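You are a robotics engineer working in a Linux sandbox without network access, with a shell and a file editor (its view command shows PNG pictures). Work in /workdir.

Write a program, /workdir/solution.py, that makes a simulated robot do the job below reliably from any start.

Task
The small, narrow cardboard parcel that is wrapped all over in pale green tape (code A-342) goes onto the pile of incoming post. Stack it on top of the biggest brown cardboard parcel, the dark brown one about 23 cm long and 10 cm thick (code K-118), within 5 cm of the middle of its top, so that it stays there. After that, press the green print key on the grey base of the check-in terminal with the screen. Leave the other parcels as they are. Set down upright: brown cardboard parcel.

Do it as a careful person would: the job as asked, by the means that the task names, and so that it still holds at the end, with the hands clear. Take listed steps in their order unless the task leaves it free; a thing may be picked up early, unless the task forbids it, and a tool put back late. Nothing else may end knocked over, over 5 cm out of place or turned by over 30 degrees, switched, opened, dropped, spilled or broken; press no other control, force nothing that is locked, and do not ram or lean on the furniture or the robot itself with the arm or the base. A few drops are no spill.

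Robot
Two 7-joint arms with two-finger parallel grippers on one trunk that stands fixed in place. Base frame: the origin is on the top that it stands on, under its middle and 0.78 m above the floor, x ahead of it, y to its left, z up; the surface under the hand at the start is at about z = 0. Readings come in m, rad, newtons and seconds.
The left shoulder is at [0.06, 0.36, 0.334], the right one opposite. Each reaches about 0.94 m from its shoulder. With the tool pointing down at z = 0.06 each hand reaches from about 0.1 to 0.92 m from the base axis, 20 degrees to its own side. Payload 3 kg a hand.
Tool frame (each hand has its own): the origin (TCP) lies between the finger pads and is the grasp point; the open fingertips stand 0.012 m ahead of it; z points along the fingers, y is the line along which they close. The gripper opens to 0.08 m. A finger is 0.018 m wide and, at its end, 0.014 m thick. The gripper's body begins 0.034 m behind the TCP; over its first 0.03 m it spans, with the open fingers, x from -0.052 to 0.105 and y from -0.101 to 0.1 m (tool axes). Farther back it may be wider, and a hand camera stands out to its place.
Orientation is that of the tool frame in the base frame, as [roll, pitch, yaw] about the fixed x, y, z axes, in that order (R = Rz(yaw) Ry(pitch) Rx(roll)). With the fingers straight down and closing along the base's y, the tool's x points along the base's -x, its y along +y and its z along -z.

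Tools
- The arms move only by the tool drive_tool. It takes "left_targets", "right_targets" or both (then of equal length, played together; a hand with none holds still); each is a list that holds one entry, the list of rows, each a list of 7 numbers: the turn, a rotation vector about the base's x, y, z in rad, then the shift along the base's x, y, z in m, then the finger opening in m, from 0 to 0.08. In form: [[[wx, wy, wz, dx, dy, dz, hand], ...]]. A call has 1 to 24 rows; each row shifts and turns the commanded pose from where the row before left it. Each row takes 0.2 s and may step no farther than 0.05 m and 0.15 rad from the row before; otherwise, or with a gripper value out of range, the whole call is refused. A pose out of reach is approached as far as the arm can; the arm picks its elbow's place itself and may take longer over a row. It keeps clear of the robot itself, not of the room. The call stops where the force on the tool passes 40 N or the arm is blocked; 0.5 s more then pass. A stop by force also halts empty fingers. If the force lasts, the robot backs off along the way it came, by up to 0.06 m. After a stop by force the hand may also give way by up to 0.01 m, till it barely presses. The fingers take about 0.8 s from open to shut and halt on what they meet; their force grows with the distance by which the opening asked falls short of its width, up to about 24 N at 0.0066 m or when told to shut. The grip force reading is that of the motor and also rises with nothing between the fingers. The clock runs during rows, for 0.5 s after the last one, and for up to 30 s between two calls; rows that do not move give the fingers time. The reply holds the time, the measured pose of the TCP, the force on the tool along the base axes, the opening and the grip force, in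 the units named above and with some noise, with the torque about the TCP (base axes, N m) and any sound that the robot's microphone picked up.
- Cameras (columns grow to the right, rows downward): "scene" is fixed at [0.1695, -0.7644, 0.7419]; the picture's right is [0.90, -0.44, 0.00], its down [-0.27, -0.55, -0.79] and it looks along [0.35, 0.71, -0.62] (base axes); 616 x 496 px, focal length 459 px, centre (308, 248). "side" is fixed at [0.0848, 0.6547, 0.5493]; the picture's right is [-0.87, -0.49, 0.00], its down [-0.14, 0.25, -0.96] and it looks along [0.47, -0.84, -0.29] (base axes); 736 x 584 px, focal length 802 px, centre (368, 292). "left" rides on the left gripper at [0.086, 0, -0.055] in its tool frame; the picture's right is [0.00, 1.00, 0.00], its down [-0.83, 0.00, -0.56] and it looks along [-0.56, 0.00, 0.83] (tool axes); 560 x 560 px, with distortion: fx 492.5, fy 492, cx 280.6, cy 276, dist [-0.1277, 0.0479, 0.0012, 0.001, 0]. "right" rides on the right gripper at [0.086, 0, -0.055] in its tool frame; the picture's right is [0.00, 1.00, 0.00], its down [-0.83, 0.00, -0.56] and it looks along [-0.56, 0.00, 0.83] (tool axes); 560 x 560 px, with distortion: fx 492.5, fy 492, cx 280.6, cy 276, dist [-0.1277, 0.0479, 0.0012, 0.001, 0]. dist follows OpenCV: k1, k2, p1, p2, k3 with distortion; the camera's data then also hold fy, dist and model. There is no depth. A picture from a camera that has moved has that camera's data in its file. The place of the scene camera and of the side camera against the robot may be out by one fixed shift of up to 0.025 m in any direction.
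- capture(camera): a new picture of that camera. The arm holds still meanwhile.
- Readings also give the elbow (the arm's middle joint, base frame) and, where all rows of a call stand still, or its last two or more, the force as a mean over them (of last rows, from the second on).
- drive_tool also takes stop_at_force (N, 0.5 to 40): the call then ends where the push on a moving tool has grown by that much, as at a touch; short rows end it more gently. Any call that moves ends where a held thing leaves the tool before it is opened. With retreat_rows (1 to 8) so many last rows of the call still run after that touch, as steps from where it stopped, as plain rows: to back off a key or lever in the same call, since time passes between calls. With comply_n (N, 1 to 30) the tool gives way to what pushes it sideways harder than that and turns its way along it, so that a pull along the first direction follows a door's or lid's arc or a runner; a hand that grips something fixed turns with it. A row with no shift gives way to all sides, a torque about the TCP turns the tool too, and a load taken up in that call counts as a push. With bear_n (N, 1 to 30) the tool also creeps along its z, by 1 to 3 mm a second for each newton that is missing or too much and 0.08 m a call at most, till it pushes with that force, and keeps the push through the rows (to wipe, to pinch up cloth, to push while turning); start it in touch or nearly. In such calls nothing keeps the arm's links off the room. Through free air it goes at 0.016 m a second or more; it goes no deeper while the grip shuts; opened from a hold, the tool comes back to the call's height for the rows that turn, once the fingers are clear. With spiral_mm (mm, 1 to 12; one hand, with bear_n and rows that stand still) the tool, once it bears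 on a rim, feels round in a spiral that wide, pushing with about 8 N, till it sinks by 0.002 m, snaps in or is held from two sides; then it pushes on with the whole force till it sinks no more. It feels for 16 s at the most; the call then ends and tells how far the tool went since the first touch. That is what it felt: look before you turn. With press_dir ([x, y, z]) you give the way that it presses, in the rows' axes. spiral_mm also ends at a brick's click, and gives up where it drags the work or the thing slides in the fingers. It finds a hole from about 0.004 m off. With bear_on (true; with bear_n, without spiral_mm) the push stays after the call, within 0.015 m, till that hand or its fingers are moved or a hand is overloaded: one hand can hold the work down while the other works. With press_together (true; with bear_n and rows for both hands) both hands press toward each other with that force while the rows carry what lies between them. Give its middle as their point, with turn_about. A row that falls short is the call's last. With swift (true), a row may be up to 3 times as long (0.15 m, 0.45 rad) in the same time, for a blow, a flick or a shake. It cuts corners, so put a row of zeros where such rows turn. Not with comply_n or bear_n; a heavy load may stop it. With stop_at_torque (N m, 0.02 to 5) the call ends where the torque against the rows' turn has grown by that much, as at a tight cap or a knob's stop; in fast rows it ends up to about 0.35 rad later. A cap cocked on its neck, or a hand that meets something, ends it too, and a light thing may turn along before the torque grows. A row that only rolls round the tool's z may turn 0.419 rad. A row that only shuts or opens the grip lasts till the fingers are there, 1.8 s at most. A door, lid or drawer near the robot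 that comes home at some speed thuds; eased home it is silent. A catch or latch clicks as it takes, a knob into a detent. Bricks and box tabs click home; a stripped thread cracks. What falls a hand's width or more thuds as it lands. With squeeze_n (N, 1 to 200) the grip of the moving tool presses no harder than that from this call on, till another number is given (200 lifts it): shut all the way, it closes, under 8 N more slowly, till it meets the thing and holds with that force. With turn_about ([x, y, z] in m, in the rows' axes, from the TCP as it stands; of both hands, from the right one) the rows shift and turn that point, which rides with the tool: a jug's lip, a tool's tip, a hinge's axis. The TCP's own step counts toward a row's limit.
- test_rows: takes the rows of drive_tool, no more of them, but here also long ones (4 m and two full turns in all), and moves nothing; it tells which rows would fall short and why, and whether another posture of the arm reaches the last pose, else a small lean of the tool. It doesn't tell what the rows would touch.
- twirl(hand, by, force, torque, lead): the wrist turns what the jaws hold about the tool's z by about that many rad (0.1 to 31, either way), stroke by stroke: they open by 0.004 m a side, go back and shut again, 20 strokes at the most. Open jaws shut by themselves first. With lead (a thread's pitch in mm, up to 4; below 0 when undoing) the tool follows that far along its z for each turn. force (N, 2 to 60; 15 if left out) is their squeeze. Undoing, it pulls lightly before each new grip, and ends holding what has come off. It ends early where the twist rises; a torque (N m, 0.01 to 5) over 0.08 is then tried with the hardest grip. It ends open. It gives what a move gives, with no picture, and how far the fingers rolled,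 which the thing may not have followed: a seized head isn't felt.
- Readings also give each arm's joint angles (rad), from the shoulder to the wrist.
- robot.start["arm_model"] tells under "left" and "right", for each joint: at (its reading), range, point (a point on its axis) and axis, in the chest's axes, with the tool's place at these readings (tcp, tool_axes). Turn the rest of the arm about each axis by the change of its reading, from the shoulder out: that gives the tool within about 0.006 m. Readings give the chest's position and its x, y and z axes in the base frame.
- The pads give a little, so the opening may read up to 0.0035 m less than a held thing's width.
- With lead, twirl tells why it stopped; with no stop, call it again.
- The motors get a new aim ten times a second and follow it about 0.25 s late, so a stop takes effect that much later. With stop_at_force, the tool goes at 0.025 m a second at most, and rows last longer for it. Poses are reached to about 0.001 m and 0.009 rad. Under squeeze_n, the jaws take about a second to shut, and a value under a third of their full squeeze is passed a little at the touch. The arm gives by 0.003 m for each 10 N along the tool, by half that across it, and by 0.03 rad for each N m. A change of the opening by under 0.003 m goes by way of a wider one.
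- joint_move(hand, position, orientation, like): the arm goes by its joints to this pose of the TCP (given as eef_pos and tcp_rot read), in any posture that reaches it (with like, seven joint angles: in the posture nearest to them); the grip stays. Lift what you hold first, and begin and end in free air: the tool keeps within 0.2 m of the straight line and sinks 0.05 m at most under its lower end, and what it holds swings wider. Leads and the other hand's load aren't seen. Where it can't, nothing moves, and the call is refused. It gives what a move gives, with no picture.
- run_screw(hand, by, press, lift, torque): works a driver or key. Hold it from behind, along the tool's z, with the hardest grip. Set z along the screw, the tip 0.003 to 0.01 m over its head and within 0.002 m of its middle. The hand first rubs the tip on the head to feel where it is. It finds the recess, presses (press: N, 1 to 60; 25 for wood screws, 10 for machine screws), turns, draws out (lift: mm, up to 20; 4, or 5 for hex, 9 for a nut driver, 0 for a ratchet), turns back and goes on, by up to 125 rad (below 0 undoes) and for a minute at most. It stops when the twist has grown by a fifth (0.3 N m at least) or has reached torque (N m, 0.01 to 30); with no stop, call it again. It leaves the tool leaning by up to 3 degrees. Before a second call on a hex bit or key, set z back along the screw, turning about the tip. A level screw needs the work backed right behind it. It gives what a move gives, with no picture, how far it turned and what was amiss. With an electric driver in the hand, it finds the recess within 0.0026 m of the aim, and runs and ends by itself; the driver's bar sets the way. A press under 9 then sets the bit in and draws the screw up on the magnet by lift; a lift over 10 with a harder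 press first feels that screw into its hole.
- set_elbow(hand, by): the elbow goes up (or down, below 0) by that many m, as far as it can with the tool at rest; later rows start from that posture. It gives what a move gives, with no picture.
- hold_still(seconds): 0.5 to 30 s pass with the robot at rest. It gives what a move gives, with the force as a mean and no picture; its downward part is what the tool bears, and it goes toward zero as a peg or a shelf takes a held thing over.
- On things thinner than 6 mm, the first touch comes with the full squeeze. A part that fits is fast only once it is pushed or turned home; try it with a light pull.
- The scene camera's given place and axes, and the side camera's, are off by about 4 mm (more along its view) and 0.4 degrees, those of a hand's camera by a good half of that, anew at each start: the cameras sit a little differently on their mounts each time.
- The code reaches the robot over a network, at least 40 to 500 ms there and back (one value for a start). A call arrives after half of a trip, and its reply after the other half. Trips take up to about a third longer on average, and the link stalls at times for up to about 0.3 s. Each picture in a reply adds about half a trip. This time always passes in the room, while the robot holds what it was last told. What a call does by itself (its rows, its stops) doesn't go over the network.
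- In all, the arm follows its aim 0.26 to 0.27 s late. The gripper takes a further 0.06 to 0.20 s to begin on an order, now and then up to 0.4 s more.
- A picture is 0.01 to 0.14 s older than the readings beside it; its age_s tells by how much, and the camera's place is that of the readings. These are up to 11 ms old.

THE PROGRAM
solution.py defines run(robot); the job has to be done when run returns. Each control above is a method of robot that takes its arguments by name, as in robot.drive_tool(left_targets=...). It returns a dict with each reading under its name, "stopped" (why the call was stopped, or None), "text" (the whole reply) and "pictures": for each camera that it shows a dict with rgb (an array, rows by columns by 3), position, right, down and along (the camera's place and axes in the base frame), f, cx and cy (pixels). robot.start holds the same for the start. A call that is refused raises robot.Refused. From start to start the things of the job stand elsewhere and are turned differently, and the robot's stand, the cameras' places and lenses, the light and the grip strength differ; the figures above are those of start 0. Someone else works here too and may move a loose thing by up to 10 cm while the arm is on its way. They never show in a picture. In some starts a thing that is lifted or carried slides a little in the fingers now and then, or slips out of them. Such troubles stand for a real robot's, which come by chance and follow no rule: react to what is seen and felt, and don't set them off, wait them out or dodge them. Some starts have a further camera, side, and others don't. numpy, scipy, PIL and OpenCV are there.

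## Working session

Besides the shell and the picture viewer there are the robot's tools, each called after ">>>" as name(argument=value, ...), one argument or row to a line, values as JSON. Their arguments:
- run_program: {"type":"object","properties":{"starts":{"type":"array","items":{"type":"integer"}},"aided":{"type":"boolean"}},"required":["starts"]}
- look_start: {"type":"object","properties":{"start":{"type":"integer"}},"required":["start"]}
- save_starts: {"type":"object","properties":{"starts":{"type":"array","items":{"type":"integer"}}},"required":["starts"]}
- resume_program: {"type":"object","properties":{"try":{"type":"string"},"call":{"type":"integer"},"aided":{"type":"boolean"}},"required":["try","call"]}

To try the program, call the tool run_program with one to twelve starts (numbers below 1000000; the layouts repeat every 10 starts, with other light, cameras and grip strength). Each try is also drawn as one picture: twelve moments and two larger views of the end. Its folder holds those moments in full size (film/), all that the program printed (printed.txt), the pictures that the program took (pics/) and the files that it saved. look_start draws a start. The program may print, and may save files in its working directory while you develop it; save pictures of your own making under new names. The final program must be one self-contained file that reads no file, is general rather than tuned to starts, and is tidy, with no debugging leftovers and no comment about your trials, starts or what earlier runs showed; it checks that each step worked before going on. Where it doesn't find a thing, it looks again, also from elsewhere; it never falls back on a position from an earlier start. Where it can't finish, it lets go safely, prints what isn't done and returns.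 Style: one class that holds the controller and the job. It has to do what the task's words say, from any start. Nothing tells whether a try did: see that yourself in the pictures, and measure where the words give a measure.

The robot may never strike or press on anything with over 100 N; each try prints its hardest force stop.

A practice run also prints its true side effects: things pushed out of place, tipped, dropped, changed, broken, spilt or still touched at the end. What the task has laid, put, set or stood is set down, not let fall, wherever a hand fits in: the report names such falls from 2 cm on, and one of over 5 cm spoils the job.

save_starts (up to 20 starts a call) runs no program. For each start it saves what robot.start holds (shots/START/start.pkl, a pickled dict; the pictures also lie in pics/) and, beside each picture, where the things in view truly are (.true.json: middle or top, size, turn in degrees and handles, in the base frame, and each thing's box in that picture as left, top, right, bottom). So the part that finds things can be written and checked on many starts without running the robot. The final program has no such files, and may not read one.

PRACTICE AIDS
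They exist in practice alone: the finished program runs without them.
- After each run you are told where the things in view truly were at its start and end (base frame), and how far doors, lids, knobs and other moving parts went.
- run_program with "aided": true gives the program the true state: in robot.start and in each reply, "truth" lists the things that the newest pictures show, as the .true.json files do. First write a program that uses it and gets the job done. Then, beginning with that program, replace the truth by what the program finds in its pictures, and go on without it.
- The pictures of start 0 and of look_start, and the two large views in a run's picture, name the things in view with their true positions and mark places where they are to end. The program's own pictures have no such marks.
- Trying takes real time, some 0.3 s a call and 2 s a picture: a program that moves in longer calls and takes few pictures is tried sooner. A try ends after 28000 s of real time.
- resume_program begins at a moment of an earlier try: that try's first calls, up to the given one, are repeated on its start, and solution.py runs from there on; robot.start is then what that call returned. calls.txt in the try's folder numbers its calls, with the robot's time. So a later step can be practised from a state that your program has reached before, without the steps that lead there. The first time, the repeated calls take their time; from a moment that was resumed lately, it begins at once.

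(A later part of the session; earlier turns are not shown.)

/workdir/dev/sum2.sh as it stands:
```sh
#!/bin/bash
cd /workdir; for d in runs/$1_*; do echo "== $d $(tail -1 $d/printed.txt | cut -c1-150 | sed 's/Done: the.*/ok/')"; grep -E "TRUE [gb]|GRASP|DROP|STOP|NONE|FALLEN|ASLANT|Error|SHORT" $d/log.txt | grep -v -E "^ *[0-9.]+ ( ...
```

```bash
cd /workdir && for d in runs/018_*; do echo "== $d"; grep -E "TRUE [gb]|GRASP|DROP|STOP|Error" $d/log.txt | grep -v -E "^ *[0-9.]+ (set_down|press_key).*(click|as much as)|TRUE g \[0.6[0-9]*, [0-9.]+, 0.3" | sed -E "s/'(hand|heading|lean|offset|direct|cost)': //g; s/ F \(.*q \([^)]*\)//; s/stopped in row//; s/the force on the tool changed by as much as was asked/force/; s/; the commanded.*//; s/ tests.*//; s/TRUE //; s/GRASP /G/; s/, /,/g" | cut -c1-100 | tr '\n' ';' | sed 's/  */ /g; s/; DROP/\nDROP/g' | cut -c1-900; echo; done
```

```text
== runs/018_start62
 g [0.26,-0.291,0.036] 102.0 0; b [0.607,0.227,0.196] -105.0 3; G{'left',-2.93,0.0,0.0,1.0,0.5}
DROP at (0.381 -0.008 0.327 -2.602 0.000 0.000); g [0.403,-0.026,0.039] 127.0 3; G{'left',0.66,0.0,0.0,1.0,3.63}
DROP at (0.448 0.062 0.325 0.304 0.000 0.000); g [0.465,0.006,0.037] 112.0 87; b [0.595,0.228,0.187] -104.0 5; G{'left',-0.11,0.0,0.0,1.0,5.91}; 83.5 pick l 12 (0.466 0.003 0.081) w 0.0797 STOP 10 (left hand): force; G{'left',-3.26,0.0,0.0,1.0,6.49};105.7 put_on_desk l 20 (0.432 -0.029 0.074) w 0.0800 STOP 5 (left hand): the force on the tool pass; g [0.44,-0.032,0.058] -177.0 90; b [0.587,0.229,0.186] -104.0 5; G{'left',0.09,0.0,0.0,1.0,3.46}; g [0.312,-0.245,0.036] 67.0 0; G{'left',-0.41,0.0,0.0,1.0,0.23}
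DROP at (0.346 -0.060 0.308 -0.384 0.000 0.000); g [0.346,-0.091,0.04] 67.0 0; G{'left',-0.4,0.0,0.0,1.0,1.45}; g [0.576,0.215,0.311] 76.0 0; g [0.574,0.215,0.261] 77.0 6;

== runs/018_start63
 g [0.327,-0.303,0.036] -102.0 0; b [0.607,0.227,0.196] -105.0 3; G{'left',-0.2,0.0,0.0,1.0,0.29}
DROP at (0.506 0.123 0.325 -0.241 0.000 0.000); g [0.413,-0.044,0.038] 155.0 90; b [0.594,0.222,0.187] -106.0 5; G{'left',-0.31,0.0,0.0,1.0,3.98}; G{'left',-3.47,0.0,0.0,1.0,4.6}; g [0.323,-0.227,0.036] -110.0 0; b [0.59,0.228,0.186] -107.0 5; G{'left',-0.22,0.0,0.0,1.0,0.6}; G{'left',-0.35,0.0,0.0,1.0,0.24}
DROP at (0.487 0.102 0.325 -0.301 0.000 0.000); g [0.41,-0.006,0.036] -65.0 87; b [0.573,0.218,0.183] -111.0 8; G{'left',0.06,0.0,0.0,1.0,4.08};141.5 put_on_desk l 20 (0.373 -0.101 0.087) w 0.0000 STOP 7 (left hand): the held thing left the to; g [0.406,-0.02,0.038] -104.0 90; G{'left',0.04,0.0,0.0,1.0,4.08}; g [0.318,-0.243,0.036] -111.0 0; G{'left',-0.37,0.0,0.0,1.0,0.24};182.6 put_on_pile l 4 (0.317 -0.244 0.125) w 0.0000 STOP 4 (left hand): the held thing left the too; G{'left',-0.34,0.0,0.0,1.0,0.25}
DROP at (0.340 -0.101 0.269 -0.344 0.000 0.000); g [0.343,-0.132,0.039] -114.0 3; G{'left',-0.41,0.0,0.0,1.0,0.19};221.1 put_on_pile l 4 (0.345 -0.134 0.127) w 0.0001 STOP 4 (left hand): the held thing left the too; g [0.34,-0.136,0.039] -108.0 3; G{'left',-0.31,0.0,0.0,1.0,0.22}; g [0.562,0.206,0.311] -108.0 3; g [0.232,-0.165,0.039] 10.0 177; b [0.417,0.071,0.088] -124.0 38; b [0.42,0.074,0.085] -125.0 35;

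== runs/018_start64
 g [0.34,-0.271,0.036] -141.0 0; b [0.607,0.227,0.196] -105.0 3; G{'left',-0.87,0.0,0.0,1.0,0.08}
DROP at (0.345 -0.144 0.237 -0.880 0.000 0.000); g [0.348,-0.167,0.038] -141.0 2; G{'left',-0.88,0.0,0.0,1.0,0.06}
DROP at (0.428 0.042 0.328 -0.685 0.000 0.000); g [0.391,0.011,0.039] -116.0 3; b [0.594,0.226,0.187] -105.0 5; G{'left',-3.59,0.0,0.0,1.0,4.97}
DROP at (0.473 0.089 0.326 -1.991 0.000 0.000); g [0.48,-0.03,0.072] 26.0 143; b [0.585,0.227,0.186] -106.0 5; G{'left',-1.29,0.0,0.0,1.0,5.89}; G{'left',-4.33,0.0,0.0,1.0,7.12}; g [0.404,-0.148,0.038] 48.0 175; b [0.586,0.23,0.185] -96.0 6; G{'right',-0.74,0.0,-0.03,0.0,5.66}; g [0.321,-0.239,0.036] 48.0 180; G{'left',-0.74,0.0,0.0,1.0,0.13}; g [0.326,-0.224,0.034] 79.0 90; G{'left',-0.37,0.0,0.0,1.0,0.23}; g [0.326,-0.227,0.036] 70.0 0; G{'left',-0.36,0.0,0.0,1.0,0.24}; g [0.577,0.212,0.309] 91.0 0; g [0.572,0.208,0.26] 92.0 8;

== runs/018_start65
 g [0.313,-0.379,0.036] -157.0 0; b [0.607,0.227,0.196] -105.0 3; G{'left',-1.17,0.0,0.0,1.0,0.02}; g [0.391,-0.367,0.036] -157.0 0; G{'left',-1.16,0.0,0.0,1.0,0.0}
DROP at (0.546 0.164 0.320 -0.466 0.000 0.000); g [0.439,-0.029,0.04] 124.0 180; b [0.597,0.227,0.187] -103.0 5; G{'left',0.59,0.0,0.0,1.0,4.87}; 79.9 put_on_desk l 20 (0.422 -0.043 0.079) w 0.0748 STOP 8 (left hand): the force on the tool pass; g [0.439,-0.033,0.04] 113.0 180; b [0.59,0.234,0.186] -103.0 5; G{'left',0.4,0.0,0.0,1.0,4.81}; g [0.288,-0.301,0.036] 58.0 180; b [0.584,0.24,0.186] -105.0 5; G{'left',-0.56,0.0,0.0,1.0,0.2}; g [0.323,-0.223,0.034] -109.0 90; G{'left',-0.38,0.0,0.0,1.0,0.23}; g [0.325,-0.221,0.036] -110.0 0; G{'left',-0.38,0.0,0.0,1.0,0.23}
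DROP at (0.350 -0.040 0.328 -0.340 -0.000 0.000); g [0.35,-0.047,0.04] -109.0 0; G{'left',-3.47,0.0,0.0,1.0,3.3}
DROP at (0.571 0.190 0.319 -0.687 0.000 0.000); g [0.348,-0.097,0.038] 33.0 90; b [0.381,0.134,0.1] -59.0 32; G{'left',-3.04,0.0,0.0,1.0,0.92}; G{'left',-3.03,0.0,0.0,1.0,1.88}; g [0.328,-0.223,0.036] 69.0 0; b [0.37,0.139,0.095] -54.0 30; G{'left',-0.25,0.0,0.0,1.0,0.27}; g [0.323,-0.24,0.036] 75.0 0;

== runs/018_start66
 g [0.324,-0.219,0.036] 9.0 0; b [0.607,0.227,0.196] -105.0 3; G{'left',-1.41,0.0,0.0,1.0,0.08}; 30.8 put_on_pile l 4 (0.324 -0.211 0.126) w 0.0001 STOP 4 (left hand): the held thing left the too; G{'left',-1.37,0.0,0.0,1.0,0.07}
DROP at (0.562 0.186 0.328 -0.427 0.000 0.000); g [0.425,-0.012,0.037] -65.0 95; b [0.591,0.225,0.186] -104.0 5; G{'left',0.43,0.0,0.0,1.0,5.46}; g [0.296,-0.292,0.034] 69.0 90; b [0.587,0.23,0.186] -109.0 6; G{'left',-0.36,0.0,0.0,1.0,0.26}; g [0.327,-0.23,0.036] -111.0 0; G{'left',-0.36,0.0,0.0,1.0,0.24}
DROP at (0.340 -0.116 0.252 -0.340 0.000 0.000); g [0.358,-0.152,0.038] -98.0 2; G{'left',-0.12,0.0,0.0,1.0,0.28}
DROP at (0.427 0.042 0.333 -0.160 0.000 0.000); g [0.404,0.022,0.04] -106.0 5; G{'left',-0.26,0.3,0.0,1.0,5.19}; b [0.575,0.234,0.185] -111.0 6; g [0.57,0.207,0.312] -111.0 2; g [0.563,0.202,0.259] -111.0 8; G{'left',-0.36,0.0,0.0,1.0,9.56}; g [0.572,0.228,0.304] -110.0 9; g [0.573,0.227,0.261] -110.0 8;

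== runs/018_start69
 g [0.296,-0.291,0.036] -124.0 0; b [0.607,0.227,0.196] -105.0 3; G{'left',-0.58,0.0,0.0,1.0,0.2}
DROP at (0.428 0.042 0.329 -0.479 0.000 0.000); g [0.401,0.015,0.04] -112.0 0; b [0.593,0.226,0.187] -105.0 5; G{'left',-3.53,0.0,0.0,1.0,4.64}
DROP at (0.476 0.093 0.327 -1.889 0.000 0.000); g [0.53,-0.012,0.065] 4.0 150; b [0.58,0.227,0.185] -107.0 6; G{'left',-1.47,0.0,0.0,1.0,8.51}; G{'left',1.66,0.0,0.0,1.0,8.97};132.9 put_on_desk l 20 (0.465 -0.066 0.110) w 0.0739 STOP 17 (left hand): the force on the tool pas; g [0.436,0.014,0.038] 76.0 90; b [0.563,0.225,0.183] -105.0 8; G{'left',0.18,0.0,0.0,1.0,5.05};158.7 put_on_desk l 20 (0.321 -0.241 0.082) w 0.0001 STOP 18 (left hand): the held thing left the t; g [0.338,-0.206,0.034] -86.0 90; b [0.555,0.222,0.182] -104.0 9; G{'left',-0.28,0.0,0.0,1.0,0.25}; g [0.326,-0.229,0.036] 70.0 0; G{'left',-0.36,0.0,0.0,1.0,0.24}
DROP at (0.344 -0.078 0.291 -0.339 0.000 0.000); g [0.35,-0.102,0.04] 71.0 0; G{'left',-3.46,0.0,0.0,1.0,2.01}; g [0.544,0.199,0.313] -103.0 0; g [0.215,-0.187,0.036] 54.0 180; b [0.4,0.059,0.082] -128.0 28; G{'right',-0.71,0.3,0.0,0.0,7.16};288.6 close_in r 15 (0.539 -0.149 0.269) w 0.0802 STOP 15 (right hand): the force on the tool passe; G{'left',-3.77,0.0,0.0,1.0,1.38};326.6 put_on_desk l 16 (0.320 -0.239 0.080) w 0.0000 STOP 16 (left hand): the held thing left the t; g [0.299,-0.296,0.036] 69.0 180; G{'left',-0.35,0.0,0.0,1.0,0.26};357.9 put_on_desk l 14 (0.320 -0.240 0.084) w 0.0001 STOP 8 (left hand): the held thing left the to; G{'left',-0.38,0.0,0.0,1.0,0.25}; g [0.326,-0.228,0.034] 73.0 90; G{'left',-0.35,0.0,0.0,1.0,0.24};421.9 put_on_desk l 3 (0.323 -0.227 0.081) w 0.0000 STOP 3 (left hand): the held thing left the too; g [0.327,-0.228,0.034] -101.0 90; G{'left',-0.36,0.0,0.0
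```

View /workdir/runs/018_start63/film.png

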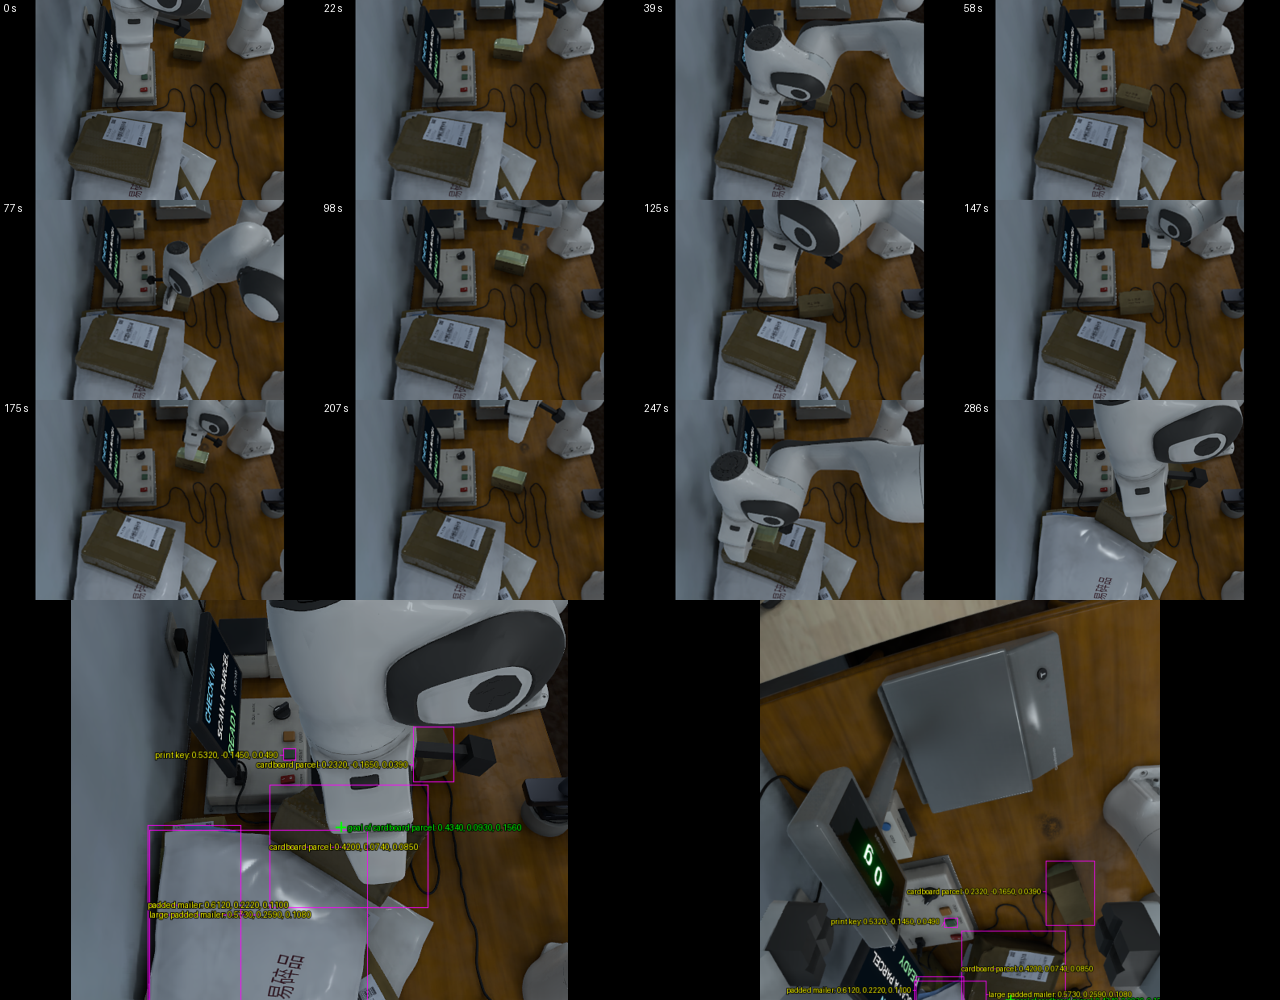

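```bash
cd /workdir; wc -l dev/job.py; sed -n 1,420p dev/job.py
```

```text
811 dev/job.py
"""Stack the green-taped parcel on the big brown parcel, then press the print key."""
from contextlib import suppress
from itertools import product
from types import SimpleNamespace

import cv2
import numpy as np
from numpy.linalg import norm
from scipy.optimize import least_squares
from scipy.spatial import ConvexHull
from scipy.spatial.transform import Rotation

UP = np.array([0.0, 0.0, 1.0])
FINGERS_DOWN = Rotation.from_euler("y", np.pi)
CORNERS = np.array(list(product((-0.5, 0.5), repeat=3)))

# The things: length, width and height in m.
GREEN = np.array([0.135, 0.067, 0.071])
GREEN_CAP = np.array([0.133, 0.065, 0.010])     # its top, where the tape looks palest
GREEN_ROLLED = np.array([0.134, 0.068, 0.068])  # on whichever long face it lies
BROWN = np.array([0.228, 0.163, 0.080])
KEY_SIDE = 0.023

# The robot. A pose is x, y, z of the TCP, the heading that the hand's camera faces,
# the lean of the fingers toward that heading, and their bank toward its left.
OTHER = {"left": "right", "right": "left"}
SHOULDER = {"left": np.array([0.06, 0.36]), "right": np.array([0.06, -0.36])}
MID_WRIST = {"left": -np.pi / 4, "right": np.pi / 4}    # middle of the wrist's turn, from the arm's line
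OPEN, SHUT = 0.08, 0.0
FINGERTIP = 0.012
HOVER, NEAR = (0.15, 0.03), (0.06, 0.0)                 # a hand looks from so far back, and toward its camera
ROLL, ROLL_HEADING = 0.9, -3.5                          # banked so far, a parcel on its side tips onto its base
PUSH = 0.06                                             # how far one push moves the parcel
HAND_POINTS = np.array([*product((-0.04, 0, 0.04), (-0.1, -0.06, 0.06, 0.1), [-0.034]),      # in the tool frame: palm,
                        *product((0.08, 0.105), (-0.03, 0, 0.03), [-0.034]),                 # camera
                        *product((-0.07, 0.07), (-0.07, 0.07), [-0.38])])                    # and wrist, on its way in
PARK = {"left": np.array([0.42, 0.25, 0.50, 0.0, -0.2, 0.0]), "right": np.array([0.33, -0.78, 0.55, 1.3, 0.0, 0.0])}
GATE = {"left": np.array([0.35, -0.04, 0.42]), "right": np.array([0.40, -0.36, 0.46])}
SHARED_SPOT = np.array([0.32, -0.24, 0.0])              # both hands can grasp here, at any heading
LEANS = (0.0, -0.3, 0.3, -0.5, 0.5)
OFFSETS = (0.0, -0.025, 0.025, -0.05, 0.05)             # of a grasp, from the parcel's middle
LOOKOUTS = {
    "right": np.array([[0.42, -0.30, 0.47, 0.0, -0.55, 0.0], [0.34, -0.14, 0.50, 0.3, -0.55, 0.0],
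                       [0.38, -0.48, 0.52, 0.0, -0.55, 0.0], [0.48, -0.22, 0.50, 0.0, -0.30, 0.0]]),
    "left": np.array([[0.45, 0.17, 0.50, 0.0, -0.20, 0.0], [0.42, 0.30, 0.55, 0.0, -0.45, 0.0],
                      [0.34, 0.04, 0.52, -0.3, -0.55, 0.0], [0.45, 0.42, 0.55, 0.0, -0.20, 0.0]]),
}


# ---------------------------------------------------------------- geometry

def level(angle):
    """The level unit vector at an angle from the base's x."""
    return np.array([np.cos(angle), np.sin(angle), 0.0])


def wrap(angle, period=2 * np.pi):
    return (angle + period / 2) % period - period / 2


def pose_at(point, heading, lean, bank=0.0):
    return np.array([*point, heading, lean, bank], float)


def shifted(pose, shift):
    return pose + np.array([*shift, 0.0, 0.0, 0.0])


def attitude(pose):
    return Rotation.from_euler("ZYX", pose[3:] * [1, -1, 1]) * FINGERS_DOWN


def pose_of(point, turn, near_heading):
    """The pose of a tool with this attitude."""
    heading, pitch, bank = (turn * FINGERS_DOWN.inv()).as_euler("ZYX")
    return pose_at(point, near_heading + wrap(heading - near_heading), -pitch, bank)


def backed_off(pose, distance, toward_camera=0.0):
    """The pose drawn back along the fingers."""
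    return shifted(pose, attitude(pose).apply([toward_camera, 0.0, -distance]))


def wrist_turn(hand, point, heading):
    """The heading as the hand's wrist can take it at a point, and how far that is from the arm's line."""
    away = point[:2] - SHOULDER[hand]
    line = np.arctan2(away[1], away[0])
    turn = MID_WRIST[hand] + wrap(heading - line - MID_WRIST[hand])
    return line + turn, abs(turn)


def box_corners(box, size):
    """The corners of a box of this size that hangs from the top of a fitted box."""
    return box.top + ((CORNERS - UP / 2) * size) @ box.turn.T


def is_aslant(box):
    return box.turn[2, 2] < np.cos(0.12)


def apart(one, other):
    """How far the ends of two sightings of a parcel lie from each other; along its length it counts less."""
    along, across = (one.top - other.top) @ np.array([level(one.yaw), level(one.yaw + np.pi / 2)]).T
    return np.hypot(0.4 * along, across) + abs(wrap(one.yaw - other.yaw, np.pi)) * one.size[0] / 2


def camera_axes(pic):
    return np.array([pic["right"], pic["down"], pic["along"]], float)


def lens(pic):
    matrix = np.array([[pic["f"], 0, pic["cx"]], [0, pic.get("fy", pic["f"]), pic["cy"]], [0, 0, 1.0]])
    return matrix, np.array(pic.get("dist", np.zeros(5)), float)


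def undistort(pic, pixels):
    """Pixels as points of the plane 1 m ahead of the camera."""
    return cv2.undistortPoints(np.asarray(pixels, float).reshape(-1, 1, 2), *lens(pic))[:, 0]


def rays(pic, flat):
    return np.column_stack([flat, np.ones(len(flat))]) @ camera_axes(pic)


def at_height(pic, flat, z):
    """Where the rays through these undistorted points pass the height z."""
    ray = rays(pic, flat)
    return pic["position"] + ray * ((z - pic["position"][2]) / np.minimum(ray[:, 2], -0.05))[:, None]


def to_pixels(pic, points):
    local = (np.reshape(points, (-1, 3)) - pic["position"]) @ camera_axes(pic).T
    local[:, 2] = np.maximum(local[:, 2], 0.01)
    pixels = cv2.projectPoints(local, np.zeros(3), np.zeros(3), *lens(pic))[0][:, 0]
    return np.clip(np.round(pixels), -5000, 5000).astype(np.int32)


def crossing(sightings):
    """The point nearest to the rays of these sightings, and how far the worst ray passes from it."""
    across = [np.eye(3) - np.outer(s.ray, s.ray) / (s.ray @ s.ray) for s in sightings]
    weights = [a * s.side ** 2 for a, s in zip(across, sightings)]
    point = np.linalg.solve(sum(weights), sum(w @ s.eye for w, s in zip(weights, sightings)))
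    return point, max(norm(a @ (point - s.eye)) for a, s in zip(across, sightings))


# ------------------------------------------------------------------ vision

def colours(pic):
    """Per pixel: log ratios of green to red and of green to blue, and brightness.

    The open fingers, in the picture's lower corners, are the grey that takes out the camera's colour cast.
    """
    rgb = cv2.GaussianBlur(pic["rgb"].astype(np.float32), (0, 0), 1.2) + 4
    fingers = np.concatenate([rgb[-110:-10, :20], rgb[-110:-10, -20:]]).reshape(-1, 3)
    fingers = fingers[fingers[:, 1] >= np.median(fingers[:, 1])]
    red, green, blue = cv2.split(rgb / np.median(fingers / fingers[:, 1:2], axis=0))
    return np.log(green / red), np.log(green / blue), green


def disc(size):
    return cv2.getStructuringElement(cv2.MORPH_ELLIPSE, (size, size))


def blobs(mask, least, smooth=5):
    """The connected parts of a mask with at least so many pixels, biggest first."""
    mask = cv2.morphologyEx(mask.astype(np.uint8), cv2.MORPH_OPEN, disc(smooth))
    _, labels, stats, _ = cv2.connectedComponentsWithStats(mask, connectivity=4)
    areas = stats[1:, cv2.CC_STAT_AREA]
    return [labels == i + 1 for i in np.argsort(-areas) if areas[i] >= least]


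def filled_hull(pic, pixels):
    mask = np.zeros(pic["rgb"].shape[:2], np.uint8)
    return cv2.fillConvexPoly(mask, cv2.convexHull(pixels), 1) > 0


def grown(mask, size):
    return cv2.dilate(mask.astype(np.uint8), disc(size)) > 0


def outline(pic, blob, hidden=None):
    """A blob's hull, undistorted. Its edge is the part that runs along the blob, in plain view."""
    hull = filled_hull(pic, cv2.findNonZero(blob.astype(np.uint8)))
    contours, _ = cv2.findContours(hull.astype(np.uint8), cv2.RETR_EXTERNAL, cv2.CHAIN_APPROX_NONE)
    pixels = contours[0][::max(1, len(contours[0]) // 160), 0]
    trusted = grown(blob, 11) if hidden is None else grown(blob, 11) & ~grown(hidden, 5)
    in_frame = np.all((pixels > 2) & (pixels < np.array(blob.shape[::-1]) - 3), axis=1)
    real = trusted[pixels[:, 1], pixels[:, 0]] & in_frame
    flat = undistort(pic, pixels)
    return SimpleNamespace(pic=pic, flat=flat, edge=flat[real], share=real.mean(), area=hull.sum())


def green_outlines(pic):
    """Outlines of the patches that have the colour of the pale green tape; glare may cut through them."""
    by_red, by_blue, light = colours(pic)
    green = by_red + by_blue
    found = []
    for core in blobs((by_red > -0.04) & (by_red < 0.2) & (green > 0.22) & (green < 0.44) & (light > 45), 400)[:3]:
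        usual = np.median(light[core])
        tape = (by_red > np.median(by_red[core]) - 0.14) & (green > 0.15) & (by_blue > 0.09) & (light > 0.55 * usual)
        glare = grown(light > 245, 31) & (light > usual)
        joined = next((part for part in blobs(tape | glare, 400) if (part & core).any()), core)
        parts = blobs(tape & joined, 200, smooth=3)
        if parts:
            found.append(outline(pic, np.any(parts, axis=0)))
    return [shape for shape in found if shape.share > 0.5]


def khaki_outlines(pic):
    """Outlines of the patches that have any colour of the green parcel, from its khaki sides to its pale top."""
    by_red, by_blue, _ = colours(pic)
    khaki = (by_red + by_blue > 0.09) & (by_blue - by_red < 0.68) & (by_red < 0.2)
    khaki = cv2.morphologyEx(khaki.astype(np.uint8), cv2.MORPH_OPEN, disc(5))
    found = [outline(pic, part) for part in blobs(cv2.morphologyEx(khaki, cv2.MORPH_CLOSE, disc(7)), 1500, 11)[:5]]
    return [shape for shape in found if shape.share > 0.6]


def brown_outlines(pic, corners=None):
    """Outlines of the patches of dark brown cardboard, biggest first; a box at these corners hides some."""
    by_red, by_blue, light = colours(pic)
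    warmth = (by_blue - by_red) / 2
    card = (warmth > 0.13) & (warmth < 0.48) & (by_red + by_blue > 0.06) & (by_red < -0.02) & (light < 100)
    card = cv2.morphologyEx(card.astype(np.uint8), cv2.MORPH_CLOSE, disc(5)) > 0
    hidden = np.zeros_like(card) if corners is None else filled_hull(pic, to_pixels(pic, corners))
    parts = [part & ~hidden for part in blobs(card | hidden, 3000, smooth=7)[:3]]
    found = [outline(pic, part, hidden) for part in parts if part.sum() > 3000]
    return [shape for shape in found if shape.share > 0.45]


def outline_gaps(shape, corners):
    """How far (m) each point of an outline's edge lies outside the silhouette of a box."""
    local = (corners - shape.pic["position"]) @ camera_axes(shape.pic).T
    depth = np.maximum(local[:, 2], 0.01)
    sides = ConvexHull(local[:, :2] / depth[:, None]).equations
    return (shape.edge @ sides[:, :2].T + sides[:, 2]).max(axis=1) * depth.mean()


def fit_box(shapes, guess, size, slack, height_slack=0.02, tilt_slack=0.02):
    """The pose of a roughly level box whose silhouette follows the outlines."""
    def turn(p):
        return Rotation.from_euler("xyz", p[3:6]).as_matrix()

    def corners(p):
        return p[:3] + (CORNERS * (size + p[6:])) @ turn(p).T

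    def gaps(p):
        return np.concatenate([outline_gaps(shape, corners(p)) for shape in shapes])

    def residuals(p):
        misses = gaps(p) / slack
        return np.concatenate([misses / (1 + misses ** 2) ** 0.25, (p - first) / spread])

    first = np.array([*(guess.top - UP * size[2] / 2), 0, 0, guess.yaw, 0, 0, 0])
    spread = np.array([0.05, 0.05, height_slack, tilt_slack, tilt_slack, 0.5, *np.full(3, 0.006 * size[0])])
    p = least_squares(residuals, first, x_scale=[1, 1, 1, 10, 10, 10, 1, 1, 1], max_nfev=40).x
    filled = min(s.area / (filled_hull(s.pic, to_pixels(s.pic, corners(p))).sum() + 1) for s in shapes)
    return SimpleNamespace(top=p[:3] + turn(p)[:, 2] * (size[2] + p[8]) / 2, yaw=p[5], turn=turn(p), size=size + p[6:],
                           misfit=np.percentile(np.abs(gaps(p)), 70), filled=filled, shapes=shapes, fallen=False)


def rough_box(shape, size, height=None):
    """A first top and yaw for a level box; without a height, from the outline's apparent size."""
    def spread(z):
        points = at_height(shape.pic, shape.flat, z)[:, :2].astype(np.float32)
        middle, sides, angle = cv2.minAreaRect(points)
        return middle, sides, np.radians(angle + 90 * (sides[1] > sides[0]))

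    if height is None:
        eye = shape.pic["position"][2]
        scale = np.sqrt(size[0] * size[1] / max(np.prod(spread(0.0)[1]), 1e-6))
        height = np.clip(eye * (1 - scale), 0.0, eye - 0.05)
    middle, _, yaw = spread(height)
    return SimpleNamespace(top=np.array([*middle, height]), yaw=yaw)


def best_box(boxes, tolerance):
    """The box that follows its outlines best, among those that they fill and that stand at a likely height."""
    likely = [box for box in boxes if box.misfit < tolerance and box.filled > 0.6 and 0.05 < box.top[2] < 0.4]
    return min(likely, key=lambda box: box.misfit, default=None)


def see_cap(pic, before=None):
    """The green parcel by its pale top, if it stands upright; before is where it was just seen."""
    shapes = green_outlines(pic)
    if before:
        box = best_box([fit_box([shape], before, GREEN_CAP, 0.0015, 0.0001) for shape in shapes], 0.003)
        if box:
            return box
    boxes = []
    for shape in shapes:
        box = fit_box([shape], rough_box(shape, GREEN_CAP), GREEN_CAP, 0.0015)
        if abs(box.top[2] - GREEN[2]) < 0.04:           # it stands on the desk, so its height is known
            box = fit_box([shape], rough_box(shape, GREEN_CAP, GREEN[2]), GREEN_CAP, 0.0015, 0.0001)
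        boxes.append(box)
    return best_box(boxes, 0.004)


def see_body(pic, near):
    """The green parcel by its whole silhouette, near a place. If it has fallen over, its top is to its left."""
    boxes = []
    for shape in khaki_outlines(pic):
        box = fit_box([shape], rough_box(shape, GREEN_ROLLED, GREEN_ROLLED[2]), GREEN_ROLLED, 0.002, 0.002)
        if box.misfit > 0.0013:                         # it doesn't lie flat on the desk
            box = fit_box([shape], rough_box(shape, GREEN_ROLLED + 0.02), GREEN_ROLLED, 0.002, 0.05, 0.2)
        if box.filled > 0.85 and box.top[2] < 0.25 and norm((box.top - near)[:2]) < 0.35:
            boxes.append(box)
    box = best_box(boxes, 0.0018)
    if box:
        by_red, by_blue, _ = colours(pic)
        grid = np.array([(*place, 0.0) for place in product(np.linspace(-0.8, 0.8, 33), repeat=2)])
        columns, rows = np.clip(to_pixels(pic, box.top + grid * box.size @ box.turn.T), 0, min(by_red.shape) - 1).T
        khaki = by_red[rows, columns] < -0.07
        pale = ~khaki & ((by_red + by_blue)[rows, columns] > 0.12)
        box.fallen = khaki[np.abs(grid).max(axis=1) < 0.36].mean() > 0.25
        # All that is pale lies toward its top. If nothing pale shows, the top faces away from the camera.
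        if np.mean(pale * grid[:, 1]) < 0.02 * (pic["position"] - box.top) @ box.turn[:, 1]:
            box.yaw, box.turn = box.yaw + np.pi, box.turn * [-1, -1, 1]
    return box


def see_green(pic, near=None, before=None):
    """The green parcel. If it has fallen over or lies aslant, it is only found near a given place."""
    cap, body = see_cap(pic, before), None if near is None else see_body(pic, near)
    if cap and body and norm((cap.top - body.top)[:2]) < 0.08 and (body.fallen or is_aslant(body)):
        return body
    return cap or body


def see_brown(pic, hidden=None, before=None):
    """The big brown parcel, if the picture shows it. If it was seen before, only near there and as high."""
    for shape in brown_outlines(pic, hidden):
        if before:
            box = fit_box([shape], before, BROWN, 0.003, 0.001)
        else:
            box = fit_box([shape], rough_box(shape, BROWN), BROWN, 0.003)
        if best_box([box], 0.006) and not (before and norm(box.top - before.top) > 0.13):
            return box
    return None


def bare_desk(pic, parcel):
    """The picture with a mask of where it shows the wood of the desk or the green parcel."""
    by_red, by_blue, _ = colours(pic)
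    bare = (by_blue - by_red > 0.66) | filled_hull(pic, to_pixels(pic, box_corners(parcel, GREEN + 0.02)))
    return SimpleNamespace(pic=pic, bare=cv2.morphologyEx(bare.astype(np.uint8), cv2.MORPH_CLOSE, disc(5)) > 0)


def clutter(desk, points):
    """The share of the points behind which something else than bare desk was seen; unseen ones count half."""
    columns, rows = to_pixels(desk.pic, points).T
    seen = (rows >= 0) & (rows < desk.bare.shape[0]) & (columns >= 0) & (columns < desk.bare.shape[1])
    return (np.sum(~desk.bare[rows[seen], columns[seen]]) + np.sum(~seen) / 2) / len(points)


def crowding(desk, pose):
    """How much of a hand in this pose is over something else than bare desk."""
    return clutter(desk, np.minimum(pose[:3] + attitude(pose).apply(HAND_POINTS), [np.inf, np.inf, 0.1]))


def key_sightings(pic):
    """Rays to the dull green patches that stand on a grey ground, biggest first."""
    by_red, by_blue, light = colours(pic)
    green = by_red + by_blue
    found = []
    for patch in blobs((by_red > 0.15) & (green > 0.32) & (by_blue > 0.06) & (light > 25), 120, smooth=3):
        ring = grown(patch, 21) & ~grown(patch, 9)
        grey = (np.abs(green[ring]) < 0.2) & (light[ring] > np.median(light[patch]))
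        if grey.mean() > 0.55 and outline(pic, patch).share > 0.95:
            rows, columns = np.nonzero(patch)
            ray = rays(pic, undistort(pic, [[columns.mean(), rows.mean()]]))[0]
            side = np.sqrt(patch.sum()) / pic["f"]
            eye = np.array(pic["position"], float)
            found.append(SimpleNamespace(eye=eye, ray=ray, side=side, point=eye + ray * KEY_SIDE / side))
    return found


# ----------------------------------------------------------------- the job

class ParcelJob:
    """Drives the two arms and does the job. A step that can't be done raises RuntimeError."""

    def __init__(self, robot):
        self.robot = robot
        self.now = robot.start                          # the newest readings
        self.opening = {hand: OPEN for hand in OTHER}
        self.aim = {}                                   # the pose that each hand was last told
        for hand in OTHER:
            self.aim_at_rest(hand, 0.0)
        self.brown = None
        self.desk = None
        self.last_place = None                          # where the green parcel was last seen or held
        self.stacked = self.pressed = False
        self.failed_grasps = []
        self.side_aim = {hand: 0.0 for hand in OTHER}   # a correction along the fingers' closing line

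    # ---- moving

    def measured(self, hand):
        return np.array(self.now[hand + "_eef_pos"]), Rotation.from_euler("xyz", self.now[hand + "_tcp_rot"])

    def aim_at_rest(self, hand, near_heading):
        """Take the pose where the hand stands as its aim, as the robot does after a stop."""
        point, turn = self.measured(hand)
        self.aim[hand] = pose_of(point, turn, near_heading)

    def path(self, hand, goals, step, turn):
        """Poses from the hand's aim through the goals, at most a step and a turn apart."""
        poses = [self.aim[hand]]
        for goal in goals:
            way = goal - poses[-1]
            count = int(np.ceil(max(norm(way[:3]) / step, norm(way[3:]) / turn, 0.1)))
            poses.extend(np.linspace(poses[-1], goal, count + 1)[1:])
        return poses[1:]

    def rows(self, hand, poses):
        return [[*(attitude(pose) * attitude(last).inv()).as_rotvec().tolist(), *(pose - last)[:3].tolist(),
                 self.opening[hand]] for last, pose in zip([self.aim[hand], *poses], poses)]

    def drive(self, hand, rows, **options):
        self.now = self.robot.drive_tool(**{hand + "_targets": [rows]}, **options)
```

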